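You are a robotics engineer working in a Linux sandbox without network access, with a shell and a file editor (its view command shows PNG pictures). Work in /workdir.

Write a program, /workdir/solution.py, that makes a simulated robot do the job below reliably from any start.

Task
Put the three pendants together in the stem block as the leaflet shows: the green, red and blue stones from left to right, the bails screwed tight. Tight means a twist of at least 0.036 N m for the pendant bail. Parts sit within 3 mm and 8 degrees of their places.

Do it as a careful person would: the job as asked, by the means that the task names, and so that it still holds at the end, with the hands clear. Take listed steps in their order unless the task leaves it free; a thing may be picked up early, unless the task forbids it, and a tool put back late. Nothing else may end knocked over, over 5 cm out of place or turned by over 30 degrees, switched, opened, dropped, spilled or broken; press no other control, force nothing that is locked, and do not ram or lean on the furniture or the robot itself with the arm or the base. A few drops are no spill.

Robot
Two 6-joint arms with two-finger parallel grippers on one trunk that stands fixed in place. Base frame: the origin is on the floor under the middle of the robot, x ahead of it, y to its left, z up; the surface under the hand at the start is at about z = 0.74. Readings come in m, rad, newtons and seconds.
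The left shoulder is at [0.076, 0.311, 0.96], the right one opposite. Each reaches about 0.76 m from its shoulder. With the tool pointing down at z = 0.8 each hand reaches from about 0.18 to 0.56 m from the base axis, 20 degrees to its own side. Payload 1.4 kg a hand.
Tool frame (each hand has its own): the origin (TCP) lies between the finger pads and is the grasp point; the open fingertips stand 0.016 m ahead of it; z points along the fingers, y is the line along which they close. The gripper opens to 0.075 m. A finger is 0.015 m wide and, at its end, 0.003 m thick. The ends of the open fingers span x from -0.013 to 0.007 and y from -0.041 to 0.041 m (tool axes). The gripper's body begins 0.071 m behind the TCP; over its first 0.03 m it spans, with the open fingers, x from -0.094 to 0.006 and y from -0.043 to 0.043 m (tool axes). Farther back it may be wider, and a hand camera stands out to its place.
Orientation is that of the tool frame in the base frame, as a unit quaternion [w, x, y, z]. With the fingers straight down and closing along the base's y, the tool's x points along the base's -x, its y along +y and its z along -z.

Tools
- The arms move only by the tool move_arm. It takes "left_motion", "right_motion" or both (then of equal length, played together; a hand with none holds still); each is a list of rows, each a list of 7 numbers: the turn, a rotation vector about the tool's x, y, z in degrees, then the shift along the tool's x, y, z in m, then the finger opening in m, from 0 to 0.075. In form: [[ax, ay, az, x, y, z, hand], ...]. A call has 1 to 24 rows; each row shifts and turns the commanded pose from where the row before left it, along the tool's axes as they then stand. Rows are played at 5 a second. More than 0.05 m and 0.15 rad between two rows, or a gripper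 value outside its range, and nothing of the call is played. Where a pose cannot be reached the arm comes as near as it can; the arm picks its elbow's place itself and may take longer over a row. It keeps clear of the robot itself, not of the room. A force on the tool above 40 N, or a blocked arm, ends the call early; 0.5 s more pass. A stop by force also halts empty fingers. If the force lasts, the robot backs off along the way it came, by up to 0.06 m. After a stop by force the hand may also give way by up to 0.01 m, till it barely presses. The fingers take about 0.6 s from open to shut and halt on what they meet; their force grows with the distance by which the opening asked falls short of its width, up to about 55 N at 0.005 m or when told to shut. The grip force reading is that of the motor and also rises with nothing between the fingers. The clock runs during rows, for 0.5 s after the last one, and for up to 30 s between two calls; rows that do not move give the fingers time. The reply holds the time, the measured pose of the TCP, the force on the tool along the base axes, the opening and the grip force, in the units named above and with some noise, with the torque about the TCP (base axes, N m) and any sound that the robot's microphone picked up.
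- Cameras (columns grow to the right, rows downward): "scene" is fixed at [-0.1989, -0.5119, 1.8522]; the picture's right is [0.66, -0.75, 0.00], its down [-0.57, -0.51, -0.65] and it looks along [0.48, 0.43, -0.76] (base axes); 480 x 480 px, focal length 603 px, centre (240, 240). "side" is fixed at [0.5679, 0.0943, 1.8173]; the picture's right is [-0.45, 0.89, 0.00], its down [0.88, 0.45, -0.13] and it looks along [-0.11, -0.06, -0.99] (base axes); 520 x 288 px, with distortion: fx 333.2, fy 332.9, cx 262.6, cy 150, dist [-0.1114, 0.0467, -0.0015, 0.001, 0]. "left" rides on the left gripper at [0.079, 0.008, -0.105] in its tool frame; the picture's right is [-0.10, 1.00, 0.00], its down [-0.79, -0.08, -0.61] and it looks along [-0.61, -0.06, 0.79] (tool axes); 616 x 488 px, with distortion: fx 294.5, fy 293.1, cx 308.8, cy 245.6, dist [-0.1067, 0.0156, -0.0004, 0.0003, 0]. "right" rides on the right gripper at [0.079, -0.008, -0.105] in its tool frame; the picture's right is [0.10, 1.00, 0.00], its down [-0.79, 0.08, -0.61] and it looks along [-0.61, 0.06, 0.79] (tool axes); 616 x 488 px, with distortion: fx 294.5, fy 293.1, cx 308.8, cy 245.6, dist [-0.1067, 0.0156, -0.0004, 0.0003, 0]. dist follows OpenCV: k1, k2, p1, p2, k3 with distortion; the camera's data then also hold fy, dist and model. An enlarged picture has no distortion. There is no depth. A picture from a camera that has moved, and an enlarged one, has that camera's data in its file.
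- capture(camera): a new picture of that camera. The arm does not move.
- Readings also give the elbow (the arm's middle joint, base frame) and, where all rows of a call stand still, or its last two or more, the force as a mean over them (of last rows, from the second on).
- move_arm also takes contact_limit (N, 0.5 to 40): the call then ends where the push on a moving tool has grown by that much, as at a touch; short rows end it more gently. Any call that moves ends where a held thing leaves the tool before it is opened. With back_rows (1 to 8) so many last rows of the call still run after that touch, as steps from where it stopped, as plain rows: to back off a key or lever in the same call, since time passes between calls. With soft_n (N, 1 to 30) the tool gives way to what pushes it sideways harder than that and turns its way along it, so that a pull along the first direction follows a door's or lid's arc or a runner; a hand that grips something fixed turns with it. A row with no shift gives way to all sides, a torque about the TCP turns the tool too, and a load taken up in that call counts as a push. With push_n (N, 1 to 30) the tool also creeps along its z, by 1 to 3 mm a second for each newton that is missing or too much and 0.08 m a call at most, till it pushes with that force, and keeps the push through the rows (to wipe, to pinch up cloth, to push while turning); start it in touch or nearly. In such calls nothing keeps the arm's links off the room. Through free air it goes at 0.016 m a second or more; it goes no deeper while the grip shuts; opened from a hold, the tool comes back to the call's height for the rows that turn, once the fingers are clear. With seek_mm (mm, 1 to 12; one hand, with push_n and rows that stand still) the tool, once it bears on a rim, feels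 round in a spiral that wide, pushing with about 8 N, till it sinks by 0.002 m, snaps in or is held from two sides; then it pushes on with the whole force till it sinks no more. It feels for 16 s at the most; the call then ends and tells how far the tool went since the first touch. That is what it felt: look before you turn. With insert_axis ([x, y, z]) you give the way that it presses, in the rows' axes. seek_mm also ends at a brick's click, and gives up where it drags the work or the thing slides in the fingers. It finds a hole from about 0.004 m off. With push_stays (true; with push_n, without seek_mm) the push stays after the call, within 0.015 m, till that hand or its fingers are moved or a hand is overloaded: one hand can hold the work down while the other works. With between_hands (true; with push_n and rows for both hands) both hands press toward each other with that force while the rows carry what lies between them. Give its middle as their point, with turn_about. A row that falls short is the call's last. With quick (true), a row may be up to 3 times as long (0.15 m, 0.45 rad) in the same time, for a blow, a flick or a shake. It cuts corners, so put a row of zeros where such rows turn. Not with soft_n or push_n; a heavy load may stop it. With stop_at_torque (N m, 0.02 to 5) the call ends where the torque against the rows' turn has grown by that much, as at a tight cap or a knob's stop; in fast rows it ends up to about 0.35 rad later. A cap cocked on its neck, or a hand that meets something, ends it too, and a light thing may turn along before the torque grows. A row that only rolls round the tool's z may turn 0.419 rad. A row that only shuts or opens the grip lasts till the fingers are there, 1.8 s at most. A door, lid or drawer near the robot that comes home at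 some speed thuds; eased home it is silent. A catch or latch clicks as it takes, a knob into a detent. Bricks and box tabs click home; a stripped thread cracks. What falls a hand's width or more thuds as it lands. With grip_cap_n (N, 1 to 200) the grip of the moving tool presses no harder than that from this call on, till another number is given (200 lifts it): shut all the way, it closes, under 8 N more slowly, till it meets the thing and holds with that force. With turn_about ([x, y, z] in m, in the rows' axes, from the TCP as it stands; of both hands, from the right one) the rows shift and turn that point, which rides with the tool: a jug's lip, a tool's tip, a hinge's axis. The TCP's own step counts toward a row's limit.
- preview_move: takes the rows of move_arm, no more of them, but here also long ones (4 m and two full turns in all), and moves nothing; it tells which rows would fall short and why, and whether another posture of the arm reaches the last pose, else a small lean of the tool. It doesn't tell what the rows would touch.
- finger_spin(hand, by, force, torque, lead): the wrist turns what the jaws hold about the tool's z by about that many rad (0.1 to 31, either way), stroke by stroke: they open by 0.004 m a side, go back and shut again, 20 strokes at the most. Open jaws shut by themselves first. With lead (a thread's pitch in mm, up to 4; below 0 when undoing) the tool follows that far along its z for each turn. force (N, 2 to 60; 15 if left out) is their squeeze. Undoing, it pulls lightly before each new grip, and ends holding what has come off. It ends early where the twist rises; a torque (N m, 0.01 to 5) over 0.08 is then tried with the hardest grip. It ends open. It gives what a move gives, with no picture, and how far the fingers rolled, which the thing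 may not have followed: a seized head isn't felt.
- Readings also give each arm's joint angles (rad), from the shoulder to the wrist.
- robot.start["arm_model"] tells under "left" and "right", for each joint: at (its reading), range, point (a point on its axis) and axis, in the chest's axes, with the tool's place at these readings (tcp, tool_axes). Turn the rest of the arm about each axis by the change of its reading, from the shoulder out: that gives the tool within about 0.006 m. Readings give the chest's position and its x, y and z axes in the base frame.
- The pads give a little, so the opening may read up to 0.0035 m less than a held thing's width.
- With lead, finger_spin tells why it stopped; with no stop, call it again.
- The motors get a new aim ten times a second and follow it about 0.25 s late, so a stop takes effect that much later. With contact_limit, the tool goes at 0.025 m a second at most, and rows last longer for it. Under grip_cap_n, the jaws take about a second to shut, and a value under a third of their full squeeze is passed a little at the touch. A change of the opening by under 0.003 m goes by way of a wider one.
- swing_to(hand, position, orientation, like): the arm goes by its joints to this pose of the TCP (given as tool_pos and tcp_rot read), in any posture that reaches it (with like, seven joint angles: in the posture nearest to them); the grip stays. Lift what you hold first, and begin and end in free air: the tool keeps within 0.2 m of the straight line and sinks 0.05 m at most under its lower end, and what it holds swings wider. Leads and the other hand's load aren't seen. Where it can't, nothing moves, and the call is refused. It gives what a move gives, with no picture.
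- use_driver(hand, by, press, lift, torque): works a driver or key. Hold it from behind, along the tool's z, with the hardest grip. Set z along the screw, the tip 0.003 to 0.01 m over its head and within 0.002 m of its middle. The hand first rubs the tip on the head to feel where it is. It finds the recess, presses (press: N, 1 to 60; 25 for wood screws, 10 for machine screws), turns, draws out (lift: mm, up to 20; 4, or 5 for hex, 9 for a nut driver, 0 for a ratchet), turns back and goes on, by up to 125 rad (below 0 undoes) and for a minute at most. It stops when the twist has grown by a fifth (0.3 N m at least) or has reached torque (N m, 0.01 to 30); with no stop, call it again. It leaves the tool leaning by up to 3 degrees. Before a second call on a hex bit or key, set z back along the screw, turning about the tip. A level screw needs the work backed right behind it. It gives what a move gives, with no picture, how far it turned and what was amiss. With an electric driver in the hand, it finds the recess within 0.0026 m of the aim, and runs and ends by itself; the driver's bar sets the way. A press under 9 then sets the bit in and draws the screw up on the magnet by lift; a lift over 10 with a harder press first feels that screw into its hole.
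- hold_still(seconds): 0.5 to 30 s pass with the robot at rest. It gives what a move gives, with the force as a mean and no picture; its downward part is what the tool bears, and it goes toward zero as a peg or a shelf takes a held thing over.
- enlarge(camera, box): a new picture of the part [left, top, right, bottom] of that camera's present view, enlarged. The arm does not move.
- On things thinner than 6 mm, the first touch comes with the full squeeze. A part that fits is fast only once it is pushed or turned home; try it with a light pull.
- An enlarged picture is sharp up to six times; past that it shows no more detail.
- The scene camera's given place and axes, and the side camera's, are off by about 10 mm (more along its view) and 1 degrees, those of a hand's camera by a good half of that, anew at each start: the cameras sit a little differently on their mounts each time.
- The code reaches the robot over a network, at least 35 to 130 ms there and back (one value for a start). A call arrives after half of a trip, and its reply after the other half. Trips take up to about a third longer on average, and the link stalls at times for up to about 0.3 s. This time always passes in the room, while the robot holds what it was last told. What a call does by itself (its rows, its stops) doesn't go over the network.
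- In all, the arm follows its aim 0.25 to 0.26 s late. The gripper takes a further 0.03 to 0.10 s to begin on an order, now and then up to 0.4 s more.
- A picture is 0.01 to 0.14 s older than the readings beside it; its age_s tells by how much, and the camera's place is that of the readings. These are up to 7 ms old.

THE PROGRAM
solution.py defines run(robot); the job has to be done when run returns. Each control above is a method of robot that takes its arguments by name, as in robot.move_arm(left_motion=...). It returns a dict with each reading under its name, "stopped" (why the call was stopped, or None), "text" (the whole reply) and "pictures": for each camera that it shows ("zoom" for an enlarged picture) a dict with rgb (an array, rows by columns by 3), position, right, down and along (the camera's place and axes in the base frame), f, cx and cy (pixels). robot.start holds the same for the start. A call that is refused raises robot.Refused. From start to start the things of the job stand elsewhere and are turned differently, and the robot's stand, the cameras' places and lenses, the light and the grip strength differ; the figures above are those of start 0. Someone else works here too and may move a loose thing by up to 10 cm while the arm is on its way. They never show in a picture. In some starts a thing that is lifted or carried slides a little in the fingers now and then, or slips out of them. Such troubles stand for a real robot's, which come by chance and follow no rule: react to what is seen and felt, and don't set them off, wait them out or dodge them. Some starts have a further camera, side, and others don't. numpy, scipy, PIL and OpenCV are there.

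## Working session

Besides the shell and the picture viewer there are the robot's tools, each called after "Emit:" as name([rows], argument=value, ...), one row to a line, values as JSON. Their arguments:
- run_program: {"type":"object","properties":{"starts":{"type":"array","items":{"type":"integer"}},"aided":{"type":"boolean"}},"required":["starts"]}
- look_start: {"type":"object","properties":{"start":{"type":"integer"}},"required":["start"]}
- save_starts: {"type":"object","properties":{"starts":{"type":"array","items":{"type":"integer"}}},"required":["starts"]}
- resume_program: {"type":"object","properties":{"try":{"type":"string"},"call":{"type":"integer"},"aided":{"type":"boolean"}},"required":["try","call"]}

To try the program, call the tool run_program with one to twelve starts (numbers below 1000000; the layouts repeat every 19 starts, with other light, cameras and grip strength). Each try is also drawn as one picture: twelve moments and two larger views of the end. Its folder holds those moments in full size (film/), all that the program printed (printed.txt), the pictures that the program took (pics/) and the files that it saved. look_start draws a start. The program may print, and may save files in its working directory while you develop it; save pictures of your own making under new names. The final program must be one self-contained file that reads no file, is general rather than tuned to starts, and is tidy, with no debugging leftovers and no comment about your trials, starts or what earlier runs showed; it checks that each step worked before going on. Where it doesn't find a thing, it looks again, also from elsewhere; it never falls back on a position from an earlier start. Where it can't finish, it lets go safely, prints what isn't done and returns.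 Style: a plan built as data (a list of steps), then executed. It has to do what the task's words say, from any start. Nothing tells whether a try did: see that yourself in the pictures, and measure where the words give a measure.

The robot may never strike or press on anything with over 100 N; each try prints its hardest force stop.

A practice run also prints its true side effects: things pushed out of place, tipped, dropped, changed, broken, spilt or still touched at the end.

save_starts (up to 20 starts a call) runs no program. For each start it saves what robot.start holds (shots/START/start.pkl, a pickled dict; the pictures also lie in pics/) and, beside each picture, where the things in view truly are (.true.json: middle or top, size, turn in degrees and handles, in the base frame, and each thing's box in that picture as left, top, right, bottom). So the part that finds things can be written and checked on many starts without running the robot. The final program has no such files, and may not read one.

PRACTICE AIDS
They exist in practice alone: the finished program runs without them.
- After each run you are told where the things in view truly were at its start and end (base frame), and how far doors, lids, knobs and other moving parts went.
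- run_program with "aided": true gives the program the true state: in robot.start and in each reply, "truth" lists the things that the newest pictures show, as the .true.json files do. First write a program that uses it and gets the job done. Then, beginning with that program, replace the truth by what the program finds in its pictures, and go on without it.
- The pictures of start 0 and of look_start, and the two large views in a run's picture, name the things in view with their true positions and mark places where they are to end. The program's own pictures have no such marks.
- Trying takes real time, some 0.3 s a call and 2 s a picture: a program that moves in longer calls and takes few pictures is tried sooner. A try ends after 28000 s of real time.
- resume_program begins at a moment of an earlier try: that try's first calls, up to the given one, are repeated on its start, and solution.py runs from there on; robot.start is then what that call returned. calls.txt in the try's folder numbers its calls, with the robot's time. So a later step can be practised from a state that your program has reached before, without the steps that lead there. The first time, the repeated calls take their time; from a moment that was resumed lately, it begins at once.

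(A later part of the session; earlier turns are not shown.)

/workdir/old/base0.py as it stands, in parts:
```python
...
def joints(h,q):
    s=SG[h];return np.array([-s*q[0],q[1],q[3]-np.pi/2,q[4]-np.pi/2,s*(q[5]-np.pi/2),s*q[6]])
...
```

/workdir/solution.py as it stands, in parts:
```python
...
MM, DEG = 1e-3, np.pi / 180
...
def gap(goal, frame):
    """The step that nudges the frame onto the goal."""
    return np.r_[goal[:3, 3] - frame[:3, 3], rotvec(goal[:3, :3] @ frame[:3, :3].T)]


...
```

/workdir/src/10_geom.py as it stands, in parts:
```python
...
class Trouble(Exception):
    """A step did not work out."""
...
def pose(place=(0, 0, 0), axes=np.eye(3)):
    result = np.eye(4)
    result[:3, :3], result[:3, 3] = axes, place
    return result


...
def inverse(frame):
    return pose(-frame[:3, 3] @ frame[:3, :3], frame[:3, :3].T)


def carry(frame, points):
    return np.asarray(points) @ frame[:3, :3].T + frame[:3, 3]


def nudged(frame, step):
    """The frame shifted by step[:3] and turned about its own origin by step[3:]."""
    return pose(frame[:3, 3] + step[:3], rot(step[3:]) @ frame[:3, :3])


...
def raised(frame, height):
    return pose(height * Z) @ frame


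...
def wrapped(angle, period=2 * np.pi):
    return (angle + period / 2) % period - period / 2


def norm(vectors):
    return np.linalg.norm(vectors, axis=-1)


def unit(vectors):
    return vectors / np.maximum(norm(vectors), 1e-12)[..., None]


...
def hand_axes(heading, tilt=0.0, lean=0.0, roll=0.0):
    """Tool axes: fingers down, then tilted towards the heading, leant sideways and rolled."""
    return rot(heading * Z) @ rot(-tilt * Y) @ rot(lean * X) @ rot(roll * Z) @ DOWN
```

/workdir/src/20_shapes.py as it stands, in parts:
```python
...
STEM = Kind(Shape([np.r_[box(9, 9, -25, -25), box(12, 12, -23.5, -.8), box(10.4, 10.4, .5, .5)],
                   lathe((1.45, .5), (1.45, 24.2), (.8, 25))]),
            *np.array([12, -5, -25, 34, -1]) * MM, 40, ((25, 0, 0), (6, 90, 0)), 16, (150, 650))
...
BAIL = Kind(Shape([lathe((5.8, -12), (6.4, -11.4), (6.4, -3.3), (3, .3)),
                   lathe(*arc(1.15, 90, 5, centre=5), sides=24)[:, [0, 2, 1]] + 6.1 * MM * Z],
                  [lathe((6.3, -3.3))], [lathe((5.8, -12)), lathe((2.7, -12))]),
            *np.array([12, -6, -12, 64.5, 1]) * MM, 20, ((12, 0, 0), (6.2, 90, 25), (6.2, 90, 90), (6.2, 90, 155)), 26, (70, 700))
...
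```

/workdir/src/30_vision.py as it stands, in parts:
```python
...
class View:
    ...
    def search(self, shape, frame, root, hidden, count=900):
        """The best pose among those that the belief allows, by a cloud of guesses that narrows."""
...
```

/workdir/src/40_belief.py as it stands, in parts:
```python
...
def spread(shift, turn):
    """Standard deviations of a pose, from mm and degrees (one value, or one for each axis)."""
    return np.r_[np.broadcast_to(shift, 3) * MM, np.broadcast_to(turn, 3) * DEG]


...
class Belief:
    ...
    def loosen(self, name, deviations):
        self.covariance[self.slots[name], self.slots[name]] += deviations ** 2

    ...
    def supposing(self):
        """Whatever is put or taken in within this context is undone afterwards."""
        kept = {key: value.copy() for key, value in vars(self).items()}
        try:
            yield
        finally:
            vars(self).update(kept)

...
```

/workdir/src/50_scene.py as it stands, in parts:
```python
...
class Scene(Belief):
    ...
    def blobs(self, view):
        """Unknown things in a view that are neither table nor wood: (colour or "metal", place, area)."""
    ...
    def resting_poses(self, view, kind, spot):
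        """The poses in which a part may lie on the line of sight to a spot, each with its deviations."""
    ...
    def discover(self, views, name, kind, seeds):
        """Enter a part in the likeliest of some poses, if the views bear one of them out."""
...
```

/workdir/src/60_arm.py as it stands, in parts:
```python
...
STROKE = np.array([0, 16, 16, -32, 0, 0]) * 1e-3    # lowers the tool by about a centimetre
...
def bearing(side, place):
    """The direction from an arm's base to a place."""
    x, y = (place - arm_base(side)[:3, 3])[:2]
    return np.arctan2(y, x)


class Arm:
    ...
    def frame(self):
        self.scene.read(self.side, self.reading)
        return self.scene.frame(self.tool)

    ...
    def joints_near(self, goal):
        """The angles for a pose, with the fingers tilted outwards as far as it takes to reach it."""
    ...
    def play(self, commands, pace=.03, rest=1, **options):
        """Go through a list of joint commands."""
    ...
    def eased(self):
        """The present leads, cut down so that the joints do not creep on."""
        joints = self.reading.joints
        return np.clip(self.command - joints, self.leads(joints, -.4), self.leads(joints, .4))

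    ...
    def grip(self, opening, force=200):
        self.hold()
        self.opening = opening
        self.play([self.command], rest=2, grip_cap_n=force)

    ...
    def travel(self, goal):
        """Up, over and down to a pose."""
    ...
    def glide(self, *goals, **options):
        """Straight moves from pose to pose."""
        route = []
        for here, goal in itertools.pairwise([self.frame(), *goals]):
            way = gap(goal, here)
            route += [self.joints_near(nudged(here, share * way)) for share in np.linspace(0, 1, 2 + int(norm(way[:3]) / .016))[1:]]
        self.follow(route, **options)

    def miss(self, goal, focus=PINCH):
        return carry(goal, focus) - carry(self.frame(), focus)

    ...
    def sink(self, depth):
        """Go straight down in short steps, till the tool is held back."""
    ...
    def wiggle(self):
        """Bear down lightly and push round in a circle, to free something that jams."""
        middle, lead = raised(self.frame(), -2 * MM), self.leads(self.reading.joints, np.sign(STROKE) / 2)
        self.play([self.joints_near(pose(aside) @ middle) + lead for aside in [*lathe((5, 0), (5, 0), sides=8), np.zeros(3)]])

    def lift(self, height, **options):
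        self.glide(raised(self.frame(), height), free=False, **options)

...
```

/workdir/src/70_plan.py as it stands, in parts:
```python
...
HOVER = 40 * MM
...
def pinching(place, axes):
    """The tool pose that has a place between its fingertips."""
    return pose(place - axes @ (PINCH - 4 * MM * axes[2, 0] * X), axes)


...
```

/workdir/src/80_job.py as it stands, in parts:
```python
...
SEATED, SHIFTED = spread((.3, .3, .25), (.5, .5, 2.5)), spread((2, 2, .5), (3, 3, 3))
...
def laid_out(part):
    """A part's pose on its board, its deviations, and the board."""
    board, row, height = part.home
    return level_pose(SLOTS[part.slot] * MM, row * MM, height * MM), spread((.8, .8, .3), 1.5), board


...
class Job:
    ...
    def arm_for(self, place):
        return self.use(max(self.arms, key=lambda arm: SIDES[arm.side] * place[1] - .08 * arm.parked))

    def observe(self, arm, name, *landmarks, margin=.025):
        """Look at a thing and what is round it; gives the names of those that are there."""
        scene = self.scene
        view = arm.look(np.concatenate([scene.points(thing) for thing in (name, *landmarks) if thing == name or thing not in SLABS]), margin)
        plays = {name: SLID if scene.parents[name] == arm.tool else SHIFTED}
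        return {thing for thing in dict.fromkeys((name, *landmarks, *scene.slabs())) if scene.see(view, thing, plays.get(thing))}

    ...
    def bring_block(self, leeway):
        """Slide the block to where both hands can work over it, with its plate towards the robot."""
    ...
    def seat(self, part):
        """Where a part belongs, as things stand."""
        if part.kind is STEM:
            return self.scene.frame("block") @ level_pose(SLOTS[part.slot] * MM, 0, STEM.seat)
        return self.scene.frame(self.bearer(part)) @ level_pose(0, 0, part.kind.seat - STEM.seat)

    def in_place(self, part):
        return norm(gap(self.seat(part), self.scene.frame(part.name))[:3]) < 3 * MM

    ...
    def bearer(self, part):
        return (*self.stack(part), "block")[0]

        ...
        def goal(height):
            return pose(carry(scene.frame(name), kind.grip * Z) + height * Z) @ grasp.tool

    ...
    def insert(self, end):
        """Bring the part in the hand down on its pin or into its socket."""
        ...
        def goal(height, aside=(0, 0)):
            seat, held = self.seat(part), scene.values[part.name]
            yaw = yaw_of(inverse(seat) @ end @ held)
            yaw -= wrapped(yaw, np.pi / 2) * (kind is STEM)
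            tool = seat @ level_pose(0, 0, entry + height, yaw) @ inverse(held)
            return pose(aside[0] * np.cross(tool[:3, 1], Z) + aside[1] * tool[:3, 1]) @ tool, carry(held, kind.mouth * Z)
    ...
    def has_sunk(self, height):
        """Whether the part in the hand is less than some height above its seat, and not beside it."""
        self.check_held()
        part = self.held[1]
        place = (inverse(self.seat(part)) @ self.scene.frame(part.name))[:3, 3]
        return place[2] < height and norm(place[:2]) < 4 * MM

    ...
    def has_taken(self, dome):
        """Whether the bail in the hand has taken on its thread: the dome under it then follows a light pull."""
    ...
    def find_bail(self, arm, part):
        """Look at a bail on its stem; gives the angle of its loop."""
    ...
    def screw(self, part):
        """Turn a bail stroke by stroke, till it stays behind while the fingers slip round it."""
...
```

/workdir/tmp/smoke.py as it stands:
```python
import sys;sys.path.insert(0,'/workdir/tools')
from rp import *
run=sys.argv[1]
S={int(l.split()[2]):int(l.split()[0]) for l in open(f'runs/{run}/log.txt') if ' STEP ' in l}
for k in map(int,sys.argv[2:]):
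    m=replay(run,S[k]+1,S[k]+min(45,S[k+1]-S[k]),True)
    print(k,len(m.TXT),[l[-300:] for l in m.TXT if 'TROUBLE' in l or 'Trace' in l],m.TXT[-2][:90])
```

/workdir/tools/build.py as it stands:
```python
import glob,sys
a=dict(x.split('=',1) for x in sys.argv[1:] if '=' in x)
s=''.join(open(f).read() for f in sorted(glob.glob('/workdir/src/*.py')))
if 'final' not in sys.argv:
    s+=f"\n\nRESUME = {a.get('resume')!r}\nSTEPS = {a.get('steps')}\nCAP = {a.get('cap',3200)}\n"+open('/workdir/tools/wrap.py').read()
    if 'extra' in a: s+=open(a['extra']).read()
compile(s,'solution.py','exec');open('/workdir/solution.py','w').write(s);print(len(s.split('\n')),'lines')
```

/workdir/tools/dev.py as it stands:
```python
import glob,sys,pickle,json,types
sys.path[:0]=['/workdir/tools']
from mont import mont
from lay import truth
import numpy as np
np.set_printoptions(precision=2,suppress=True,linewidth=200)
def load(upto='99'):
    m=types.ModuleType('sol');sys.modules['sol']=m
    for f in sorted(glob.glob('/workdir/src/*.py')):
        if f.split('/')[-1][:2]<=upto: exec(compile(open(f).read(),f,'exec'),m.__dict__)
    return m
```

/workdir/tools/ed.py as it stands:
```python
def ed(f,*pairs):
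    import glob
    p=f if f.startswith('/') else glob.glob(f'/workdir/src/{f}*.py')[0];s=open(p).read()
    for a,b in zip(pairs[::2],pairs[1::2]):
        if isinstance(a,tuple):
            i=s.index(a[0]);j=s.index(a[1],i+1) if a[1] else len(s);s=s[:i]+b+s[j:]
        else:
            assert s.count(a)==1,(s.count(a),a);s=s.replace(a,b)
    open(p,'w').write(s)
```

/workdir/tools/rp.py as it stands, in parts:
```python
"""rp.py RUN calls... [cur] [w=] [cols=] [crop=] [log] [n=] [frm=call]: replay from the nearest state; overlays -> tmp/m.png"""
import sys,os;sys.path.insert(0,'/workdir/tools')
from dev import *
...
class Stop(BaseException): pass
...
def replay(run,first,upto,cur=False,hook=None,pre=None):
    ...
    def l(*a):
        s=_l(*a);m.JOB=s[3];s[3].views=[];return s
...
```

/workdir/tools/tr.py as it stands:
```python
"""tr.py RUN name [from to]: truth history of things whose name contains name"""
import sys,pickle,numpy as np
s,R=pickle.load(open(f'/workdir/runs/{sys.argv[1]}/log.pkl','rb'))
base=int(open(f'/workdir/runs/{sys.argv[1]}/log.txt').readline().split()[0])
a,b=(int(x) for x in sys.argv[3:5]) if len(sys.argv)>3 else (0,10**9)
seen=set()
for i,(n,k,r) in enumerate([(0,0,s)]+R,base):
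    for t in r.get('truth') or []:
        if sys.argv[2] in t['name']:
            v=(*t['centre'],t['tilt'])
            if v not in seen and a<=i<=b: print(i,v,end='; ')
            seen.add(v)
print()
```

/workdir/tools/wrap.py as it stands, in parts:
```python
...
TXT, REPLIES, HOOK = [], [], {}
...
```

```bash
cd /workdir && cat > tmp/cur.py <<'E'
"""cur.py RUN from to pattern"""
import sys,re;sys.path.insert(0,'/workdir/tools')
from rp import *
run,a,b=sys.argv[1],int(sys.argv[2]),int(sys.argv[3])
m=replay(run,a,b,True)
print(run,*[re.sub(r' +',' ',l)[:110] if 'Trace' not in l else l for l in m.TXT if int(l.split()[0])>=a and re.search(sys.argv[4]+'|Trace',l)],sep='\n')
E
for x in "109 688" "112 619" "118 609" "113 701"; do set -- $x; W=100 tools/lg 028_start$1 $2 $2 | grep 'fit.*bail'; done; (python tmp/cur.py 028_start109 683 688 'fit.*bail'; python tmp/cur.py 028_start112 617 619 'fit.*bail') > tmp/o1 & (python tmp/cur.py 028_start118 608 609 'fit.*bail'; python tmp/cur.py 028_start113 698 708 'fit.*bail') > tmp/o2; wait; cat tmp/o1 tmp/o2; python tools/tr.py 028_start113 bail 697 703
```

```text
 688 fit right bail: sup 0.62 sur 4.5 d [-1.7 -1.9 -0.3] [3.1 3. -0.5] REJ
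 688 fit right bail: sup 0.65 sur 1.7 d [-2.6 -2.4 -2.4] [0. 0.4 0.1] 
 688 fit right bail: sup 0.73 sur 2.5 d [-3.2 -2.7 -0.6] [0.1 17. 1.4] 
 619 fit right bail: sup 0.78 sur 4.4 d [-1. -2.1 -0.] [-6.3 2.2 1.1] 
 619 fit right bail: sup 0.80 sur 2.0 d [2.4 3. 3.2] [3.6 -3.8 0.3] 
 609 fit middle bail: sup 0.62 sur 2.2 d [0.1 -0.7 -0.5] [-1.9 -3.2 -1.1] 
 609 fit middle bail: sup 0.62 sur 2.4 d [-2.9 1.8 -2.1] [0.6 5.5 2.1] 
 609 fit middle bail: sup 0.81 sur 2.7 d [10.7 -9.2 -4.2] [4.2 7.2 -0.8] 
 701 fit middle bail: sup 0.67 sur 1.8 d [0.1 -0.1 0.] [0.5 3.1 0.5] 
 701 fit middle bail: sup 0.85 sur 2.4 d [-0.6 -0.5 -0.2] [13.6 -12. -0.] 
028_start109
 684 fit right bail: sup 0.81 sur 1.0 d [-0.2 -0.1 -0. ] [ 1.3 1.2 -0.1] 
 684 fit right bail: sup 0.80 sur 0.6 d [-0.3 -0.1 -0.1] [1.1 0.4 0.4] 
 686 fit right bail: sup 0.85 sur 0.7 d [-0.2 -0.3 -0. ] [-0.6 -0.1 0.5] 
 686 fit right bail: sup 0.81 sur 0.4 d [-0.1 -0.2 -0.3] [-0.7 0.8 0.4] 
 688 fit right bail: sup 0.81 sur 0.6 d [-0.2 -0.2 -0. ] [-0.8 0.4 -0. ] 
 688 fit right bail: sup 0.76 sur 0.9 d [-0.2 -0.2 -0.3] [-1.2 0.8 -1.5] 
028_start112
 617 fit right bail: sup 0.89 sur 0.9 d [-0.2 -0.2 -0. ] [ 1. 1.2 -0.3] 
 619 fit right bail: sup 0.73 sur 1.9 d [-0.1 -0. 0. ] [-4.5 0.1 0.6] 
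 619 fit right bail: sup 0.82 sur 2.3 d [2.3 2.7 2.7] [ 8.2 -7.6 0. ] 
028_start118
 609 fit middle bail: sup 0.61 sur 1.7 d [ 0.2 -0.4 -0.2] [-2.5 -3.6 -1.1] 
 609 fit middle bail: sup 0.51 sur 0.7 d [ 0. -0. 0.6] [-0.2 -2. -1.2] 
 609 fit middle bail: sup 0.57 sur 0.6 d [ 0.1 -0.6 1.9] [-0. -1.7 -2.5] 
028_start113
 701 fit middle bail: sup 0.70 sur 1.8 d [ 0.1 -0. 0. ] [0.5 3.3 0.4] 
 701 fit middle bail: sup 0.84 sur 2.3 d [-0.5 -0.4 -0.1] [ 13.3 -10.6 0. ] 
 704 fit middle bail: sup 0.93 sur 1.0 d [0.1 0.1 0. ] [1.3 2. 0.1] 
 706 fit middle bail: sup 0.77 sur 1.6 d [0. 0.1 0. ] [-2.8 0.7 0.5] 
 706 fit middle bail: sup 0.81 sur 1.5 d [ 0.1 -0.1 0.7] [-0.2 -0.7 2.8] 
700 (0.451, -0.283, 0.801, 0); 702 (0.452, -0.283, 0.842, 0); 703 (0.322, 0.002, 0.845, 17); 
```

```bash
cd /workdir && python - <<'E'
import sys;sys.path.insert(0,'tools')
from ed import ed
ed('50','''        for scale, enough in ((1, .87), (3, .6)):''','''        for scale, enough in ((1, .8), (3, .6)):''','fit.merit + .1):','fit.merit + .15):')
ed('60',('    def sink(self','    def wiggle'),'''    def sink(self, depth, lag=3.5 * MM):
        """Go straight down in short steps, till the tool is held back by some lag."""
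        start = self.frame()
        lead = np.where(STROKE, self.command - self.reading.joints, self.eased())
        for drop in np.linspace(min(depth, .007), depth, 1 + int(max(0, depth - .003) / .005)):
            self.play([self.joints_near(raised(start, -drop)) + lead], pace=.004)
            if norm(self.miss(raised(start, -drop))) > lag:
                return

    def twist(self, goals, torque):
        """Turn through some poses; tells whether that ended early against so much torque."""
        try:
            self.glide(*goals, free=False, quick=True, stop_at_torque=torque)
        except Trouble as trouble:
            return "torque grew" in str(trouble)
        return False

''')
ed('80','''        if kind is STEM:
            face = max((*held[:3, :2].T, *-held[:3, :2].T), key=lambda normal: normal[1])
            held = nudged(held, np.r_[0, 0, 0, np.cross(face, Y)])
''','''        if kind in (STEM, BAIL):  # the fingers square it up
            faces = (*held[:3, :2].T, *-held[:3, :2].T) if kind is STEM else [unit(held[:3, :2] @ held[1, :2])]
            held = nudged(held, np.r_[0, 0, 0, np.cross(max(faces, key=lambda normal: normal[1]), Y)])
''',
('''            arm.sink(-arm.miss(*goal(kind.let_go - entry))[2])
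            if self.has_taken''','            arm.lift(max(.003'),'''            arm.sink(-arm.miss(*goal(kind.let_go - entry))[2])
            if self.has_taken(landmark) if kind is BAIL else self.has_sunk((entry + max(0, kind.let_go)) / 2):
                return
            if kind is STEM:
                arm.wiggle()
                arm.sink(4 * MM - arm.miss(*goal(kind.let_go - entry))[2], lag=9 * MM)
                if self.has_sunk(entry / 2):
                    return
''',
('    def correct_height','    def has_taken'),'',
('        for lift in (.005, .008):','    def mount'),'''        for lift in (.005, .008, .01):
            arm.glide(pose(aside + lift * Z) @ low, free=False)
            with scene.supposing():
                scene.loosen(dome, spread((3, 3, 5), 2))
                seen = dome in self.observe(arm, part.name, dome)
                pulled, followed = -arm.miss(low)[2], gap(scene.frame(dome), resting)[2]
            if seen and pulled > 6 * MM and followed < 1.3 * MM:
                return False
            if followed > 1.9 * MM or pulled > 8.5 * MM:
                break
        arm.glide(raised(low, -MM), free=False)
        return followed > 1.3 * MM or not seen

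''',
('    def screw','    def inspect'),'''    def screw(self, part):
        """Turn a bail stroke by stroke till it lags behind the fingers, then harder till the wrist feels it tight."""
        self.bring_block(spread(50, 25))
        arm = self.arm_for(self.seat(part)[:3, 3])

        def stroke():
            place = carry(self.seat(part), (BAIL.grip + 1.5 * MM) * Z)
            return [pinching(place, hand_axes(bearing(arm.side, place) + turn * DEG)) for turn in np.linspace(70, -70, 11)]
        arm.opening = 30 * MM
        arm.travel(raised(stroke()[0], HOVER))
        self.find_bail(arm, part)
        arm.glide(stroke()[0])
        angle, snug, stops = self.find_bail(arm, part), False, 0
        for _ in range(36):
            squeeze, steps, torque = (35, 4, TIGHT) if snug else (BAIL.squeeze, 10, 1)
            start = arm.reading.joints[5]
            arm.grip(0, squeeze)
            stopped = arm.twist(stroke()[1:1 + steps], torque)
            rolled = arm.reading.joints[5] - start
            arm.grip(30 * MM)
            arm.glide(*stroke()[int(abs(rolled) / (15 * DEG))::-1], quick=True)
            before, angle = angle, self.find_bail(arm, part)
            snug = stopped or abs(wrapped(angle - before - rolled, np.pi)) > 30 * DEG
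            stops = stops + 1 if stopped and abs(wrapped(angle - before, np.pi)) < 20 * DEG else 0
            if stops == 2:
                return arm.lift(HOVER)
        raise Trouble(f"the {part.name} does not get tight")

''','''TRIES = np''','''TIGHT = .06  # N m, well above what is asked
TRIES = np''')
E
grep -n 'identify\|discover' runs/028_start107/log.txt | sed -n '19,34p' | cut -c1-110; python tools/rp.py 028_start107 363 366 raw w=600
```

```text
548: 367    = discover left stem False
549: 367 identify left stem [337.6 267.7 750. ] False
554: 371    = discover left stem False
555: 371 identify left stem [660.2 368.9 750. ] False
563: 383    = discover left stem False
564: 383 identify left stem [338.2 267.8 750. ] False
659: 474    = discover left stem False
660: 474 identify left stem [337.6 267.7 750. ] False
664: 479    = discover left stem False
665: 479 identify left stem [338.  267.2 750. ] False
670: 484    = discover left stem False
671: 484 identify left stem [664.2 371.2 750. ] False
684: 503    = discover left stem False
685: 503 identify left stem [344.    3.4 750. ] False
776: 585    = discover left stem False
777: 585 identify left stem [337.6 267.7 750. ] False
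```

View /workdir/tmp/m.png

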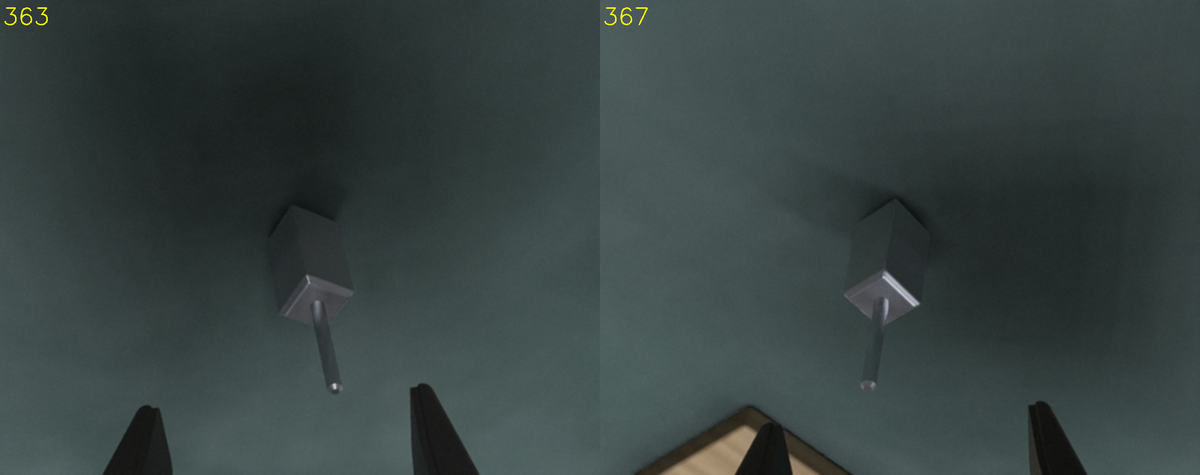

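```bash
cd /workdir && python - <<'E'
import sys;sys.path.insert(0,'tools')
from ed import ed
ed('20','16, (150, 650))','16, (40, 650))')
ed('80',('        seeds = [laid_out(part)] if','    # ---- the block'),'''        known = part.name in scene.values
        seeds = [laid_out(part)] if part.home else []
        if known and self.in_place(part):
            seeds.append((inverse(scene.frame(self.bearer(part))) @ scene.frame(part.name), SHIFTED, self.bearer(part)))
        if scene.discover(views, part.name, part.kind, seeds):
            return True
        for order in (views, views[::-1]):
            spots = [spot for label, spot, area in scene.blobs(order[0]) if label == part.label and area > part.kind.area[0] * MM ** 2]
            if known and not spots:
                spots = [scene.frame(part.name)[:3, 3]]
            for spot in sorted(spots, key=lambda spot: norm(spot - place))[:1]:
                if scene.discover(order, part.name, part.kind, scene.resting_poses(order[0], part.kind, spot)):
                    return True
        return False

''',
'''            rolled = arm.reading.joints[5] - start
''','''            rolled, gripped = arm.reading.joints[5] - start, abs(arm.reading.opening - BAIL.width) < 2.5 * MM
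''',
('            snug = stopped or','                return arm.lift(HOVER)'),'''            firm = snug and gripped and abs(wrapped(angle - before, np.pi)) < 20 * DEG
            proof = proof + (2 if stopped else 1) if firm else 0  # a hard grip that slips counts half
            snug = stopped or abs(wrapped(angle - before - rolled, np.pi)) > 30 * DEG
            if proof >= 4:
''','angle, snug, stops =','angle, snug, proof =')
E
cat > tmp/t1.py <<'E'
import sys,re;sys.path.insert(0,'/workdir/tools')
from rp import *
m=replay('028_start107',362,367,True);print(*m.TXT[-4:],sep='\n')
E
python tmp/t1.py; python tmp/smoke.py 028_start106 15 18 | cut -c1-300; python tools/build.py cap=4500
```

```text
 367     fit left stem: sup 0.80 sur 1.4 d [0.3 1.7 0.7] [-0.   0.  -0.1] 
 367    = discover left stem True [339.6 266.6 765.2] tilt 0.1 yaw 84
 367 identify left stem [337.6 267.7 750. ] True [339.6 266.6 765.2] 0.1
 367 END cpu 5
15 62 []  592 STEP 16 fit the middle bail t 973.8
18 57 []  716   glide l miss [-0.2 -0.5  0.7] [ 0.2 -0.1 -0.3] z 59.4 lead [ -7 -14   4  -2   2  -8
1810 lines
```

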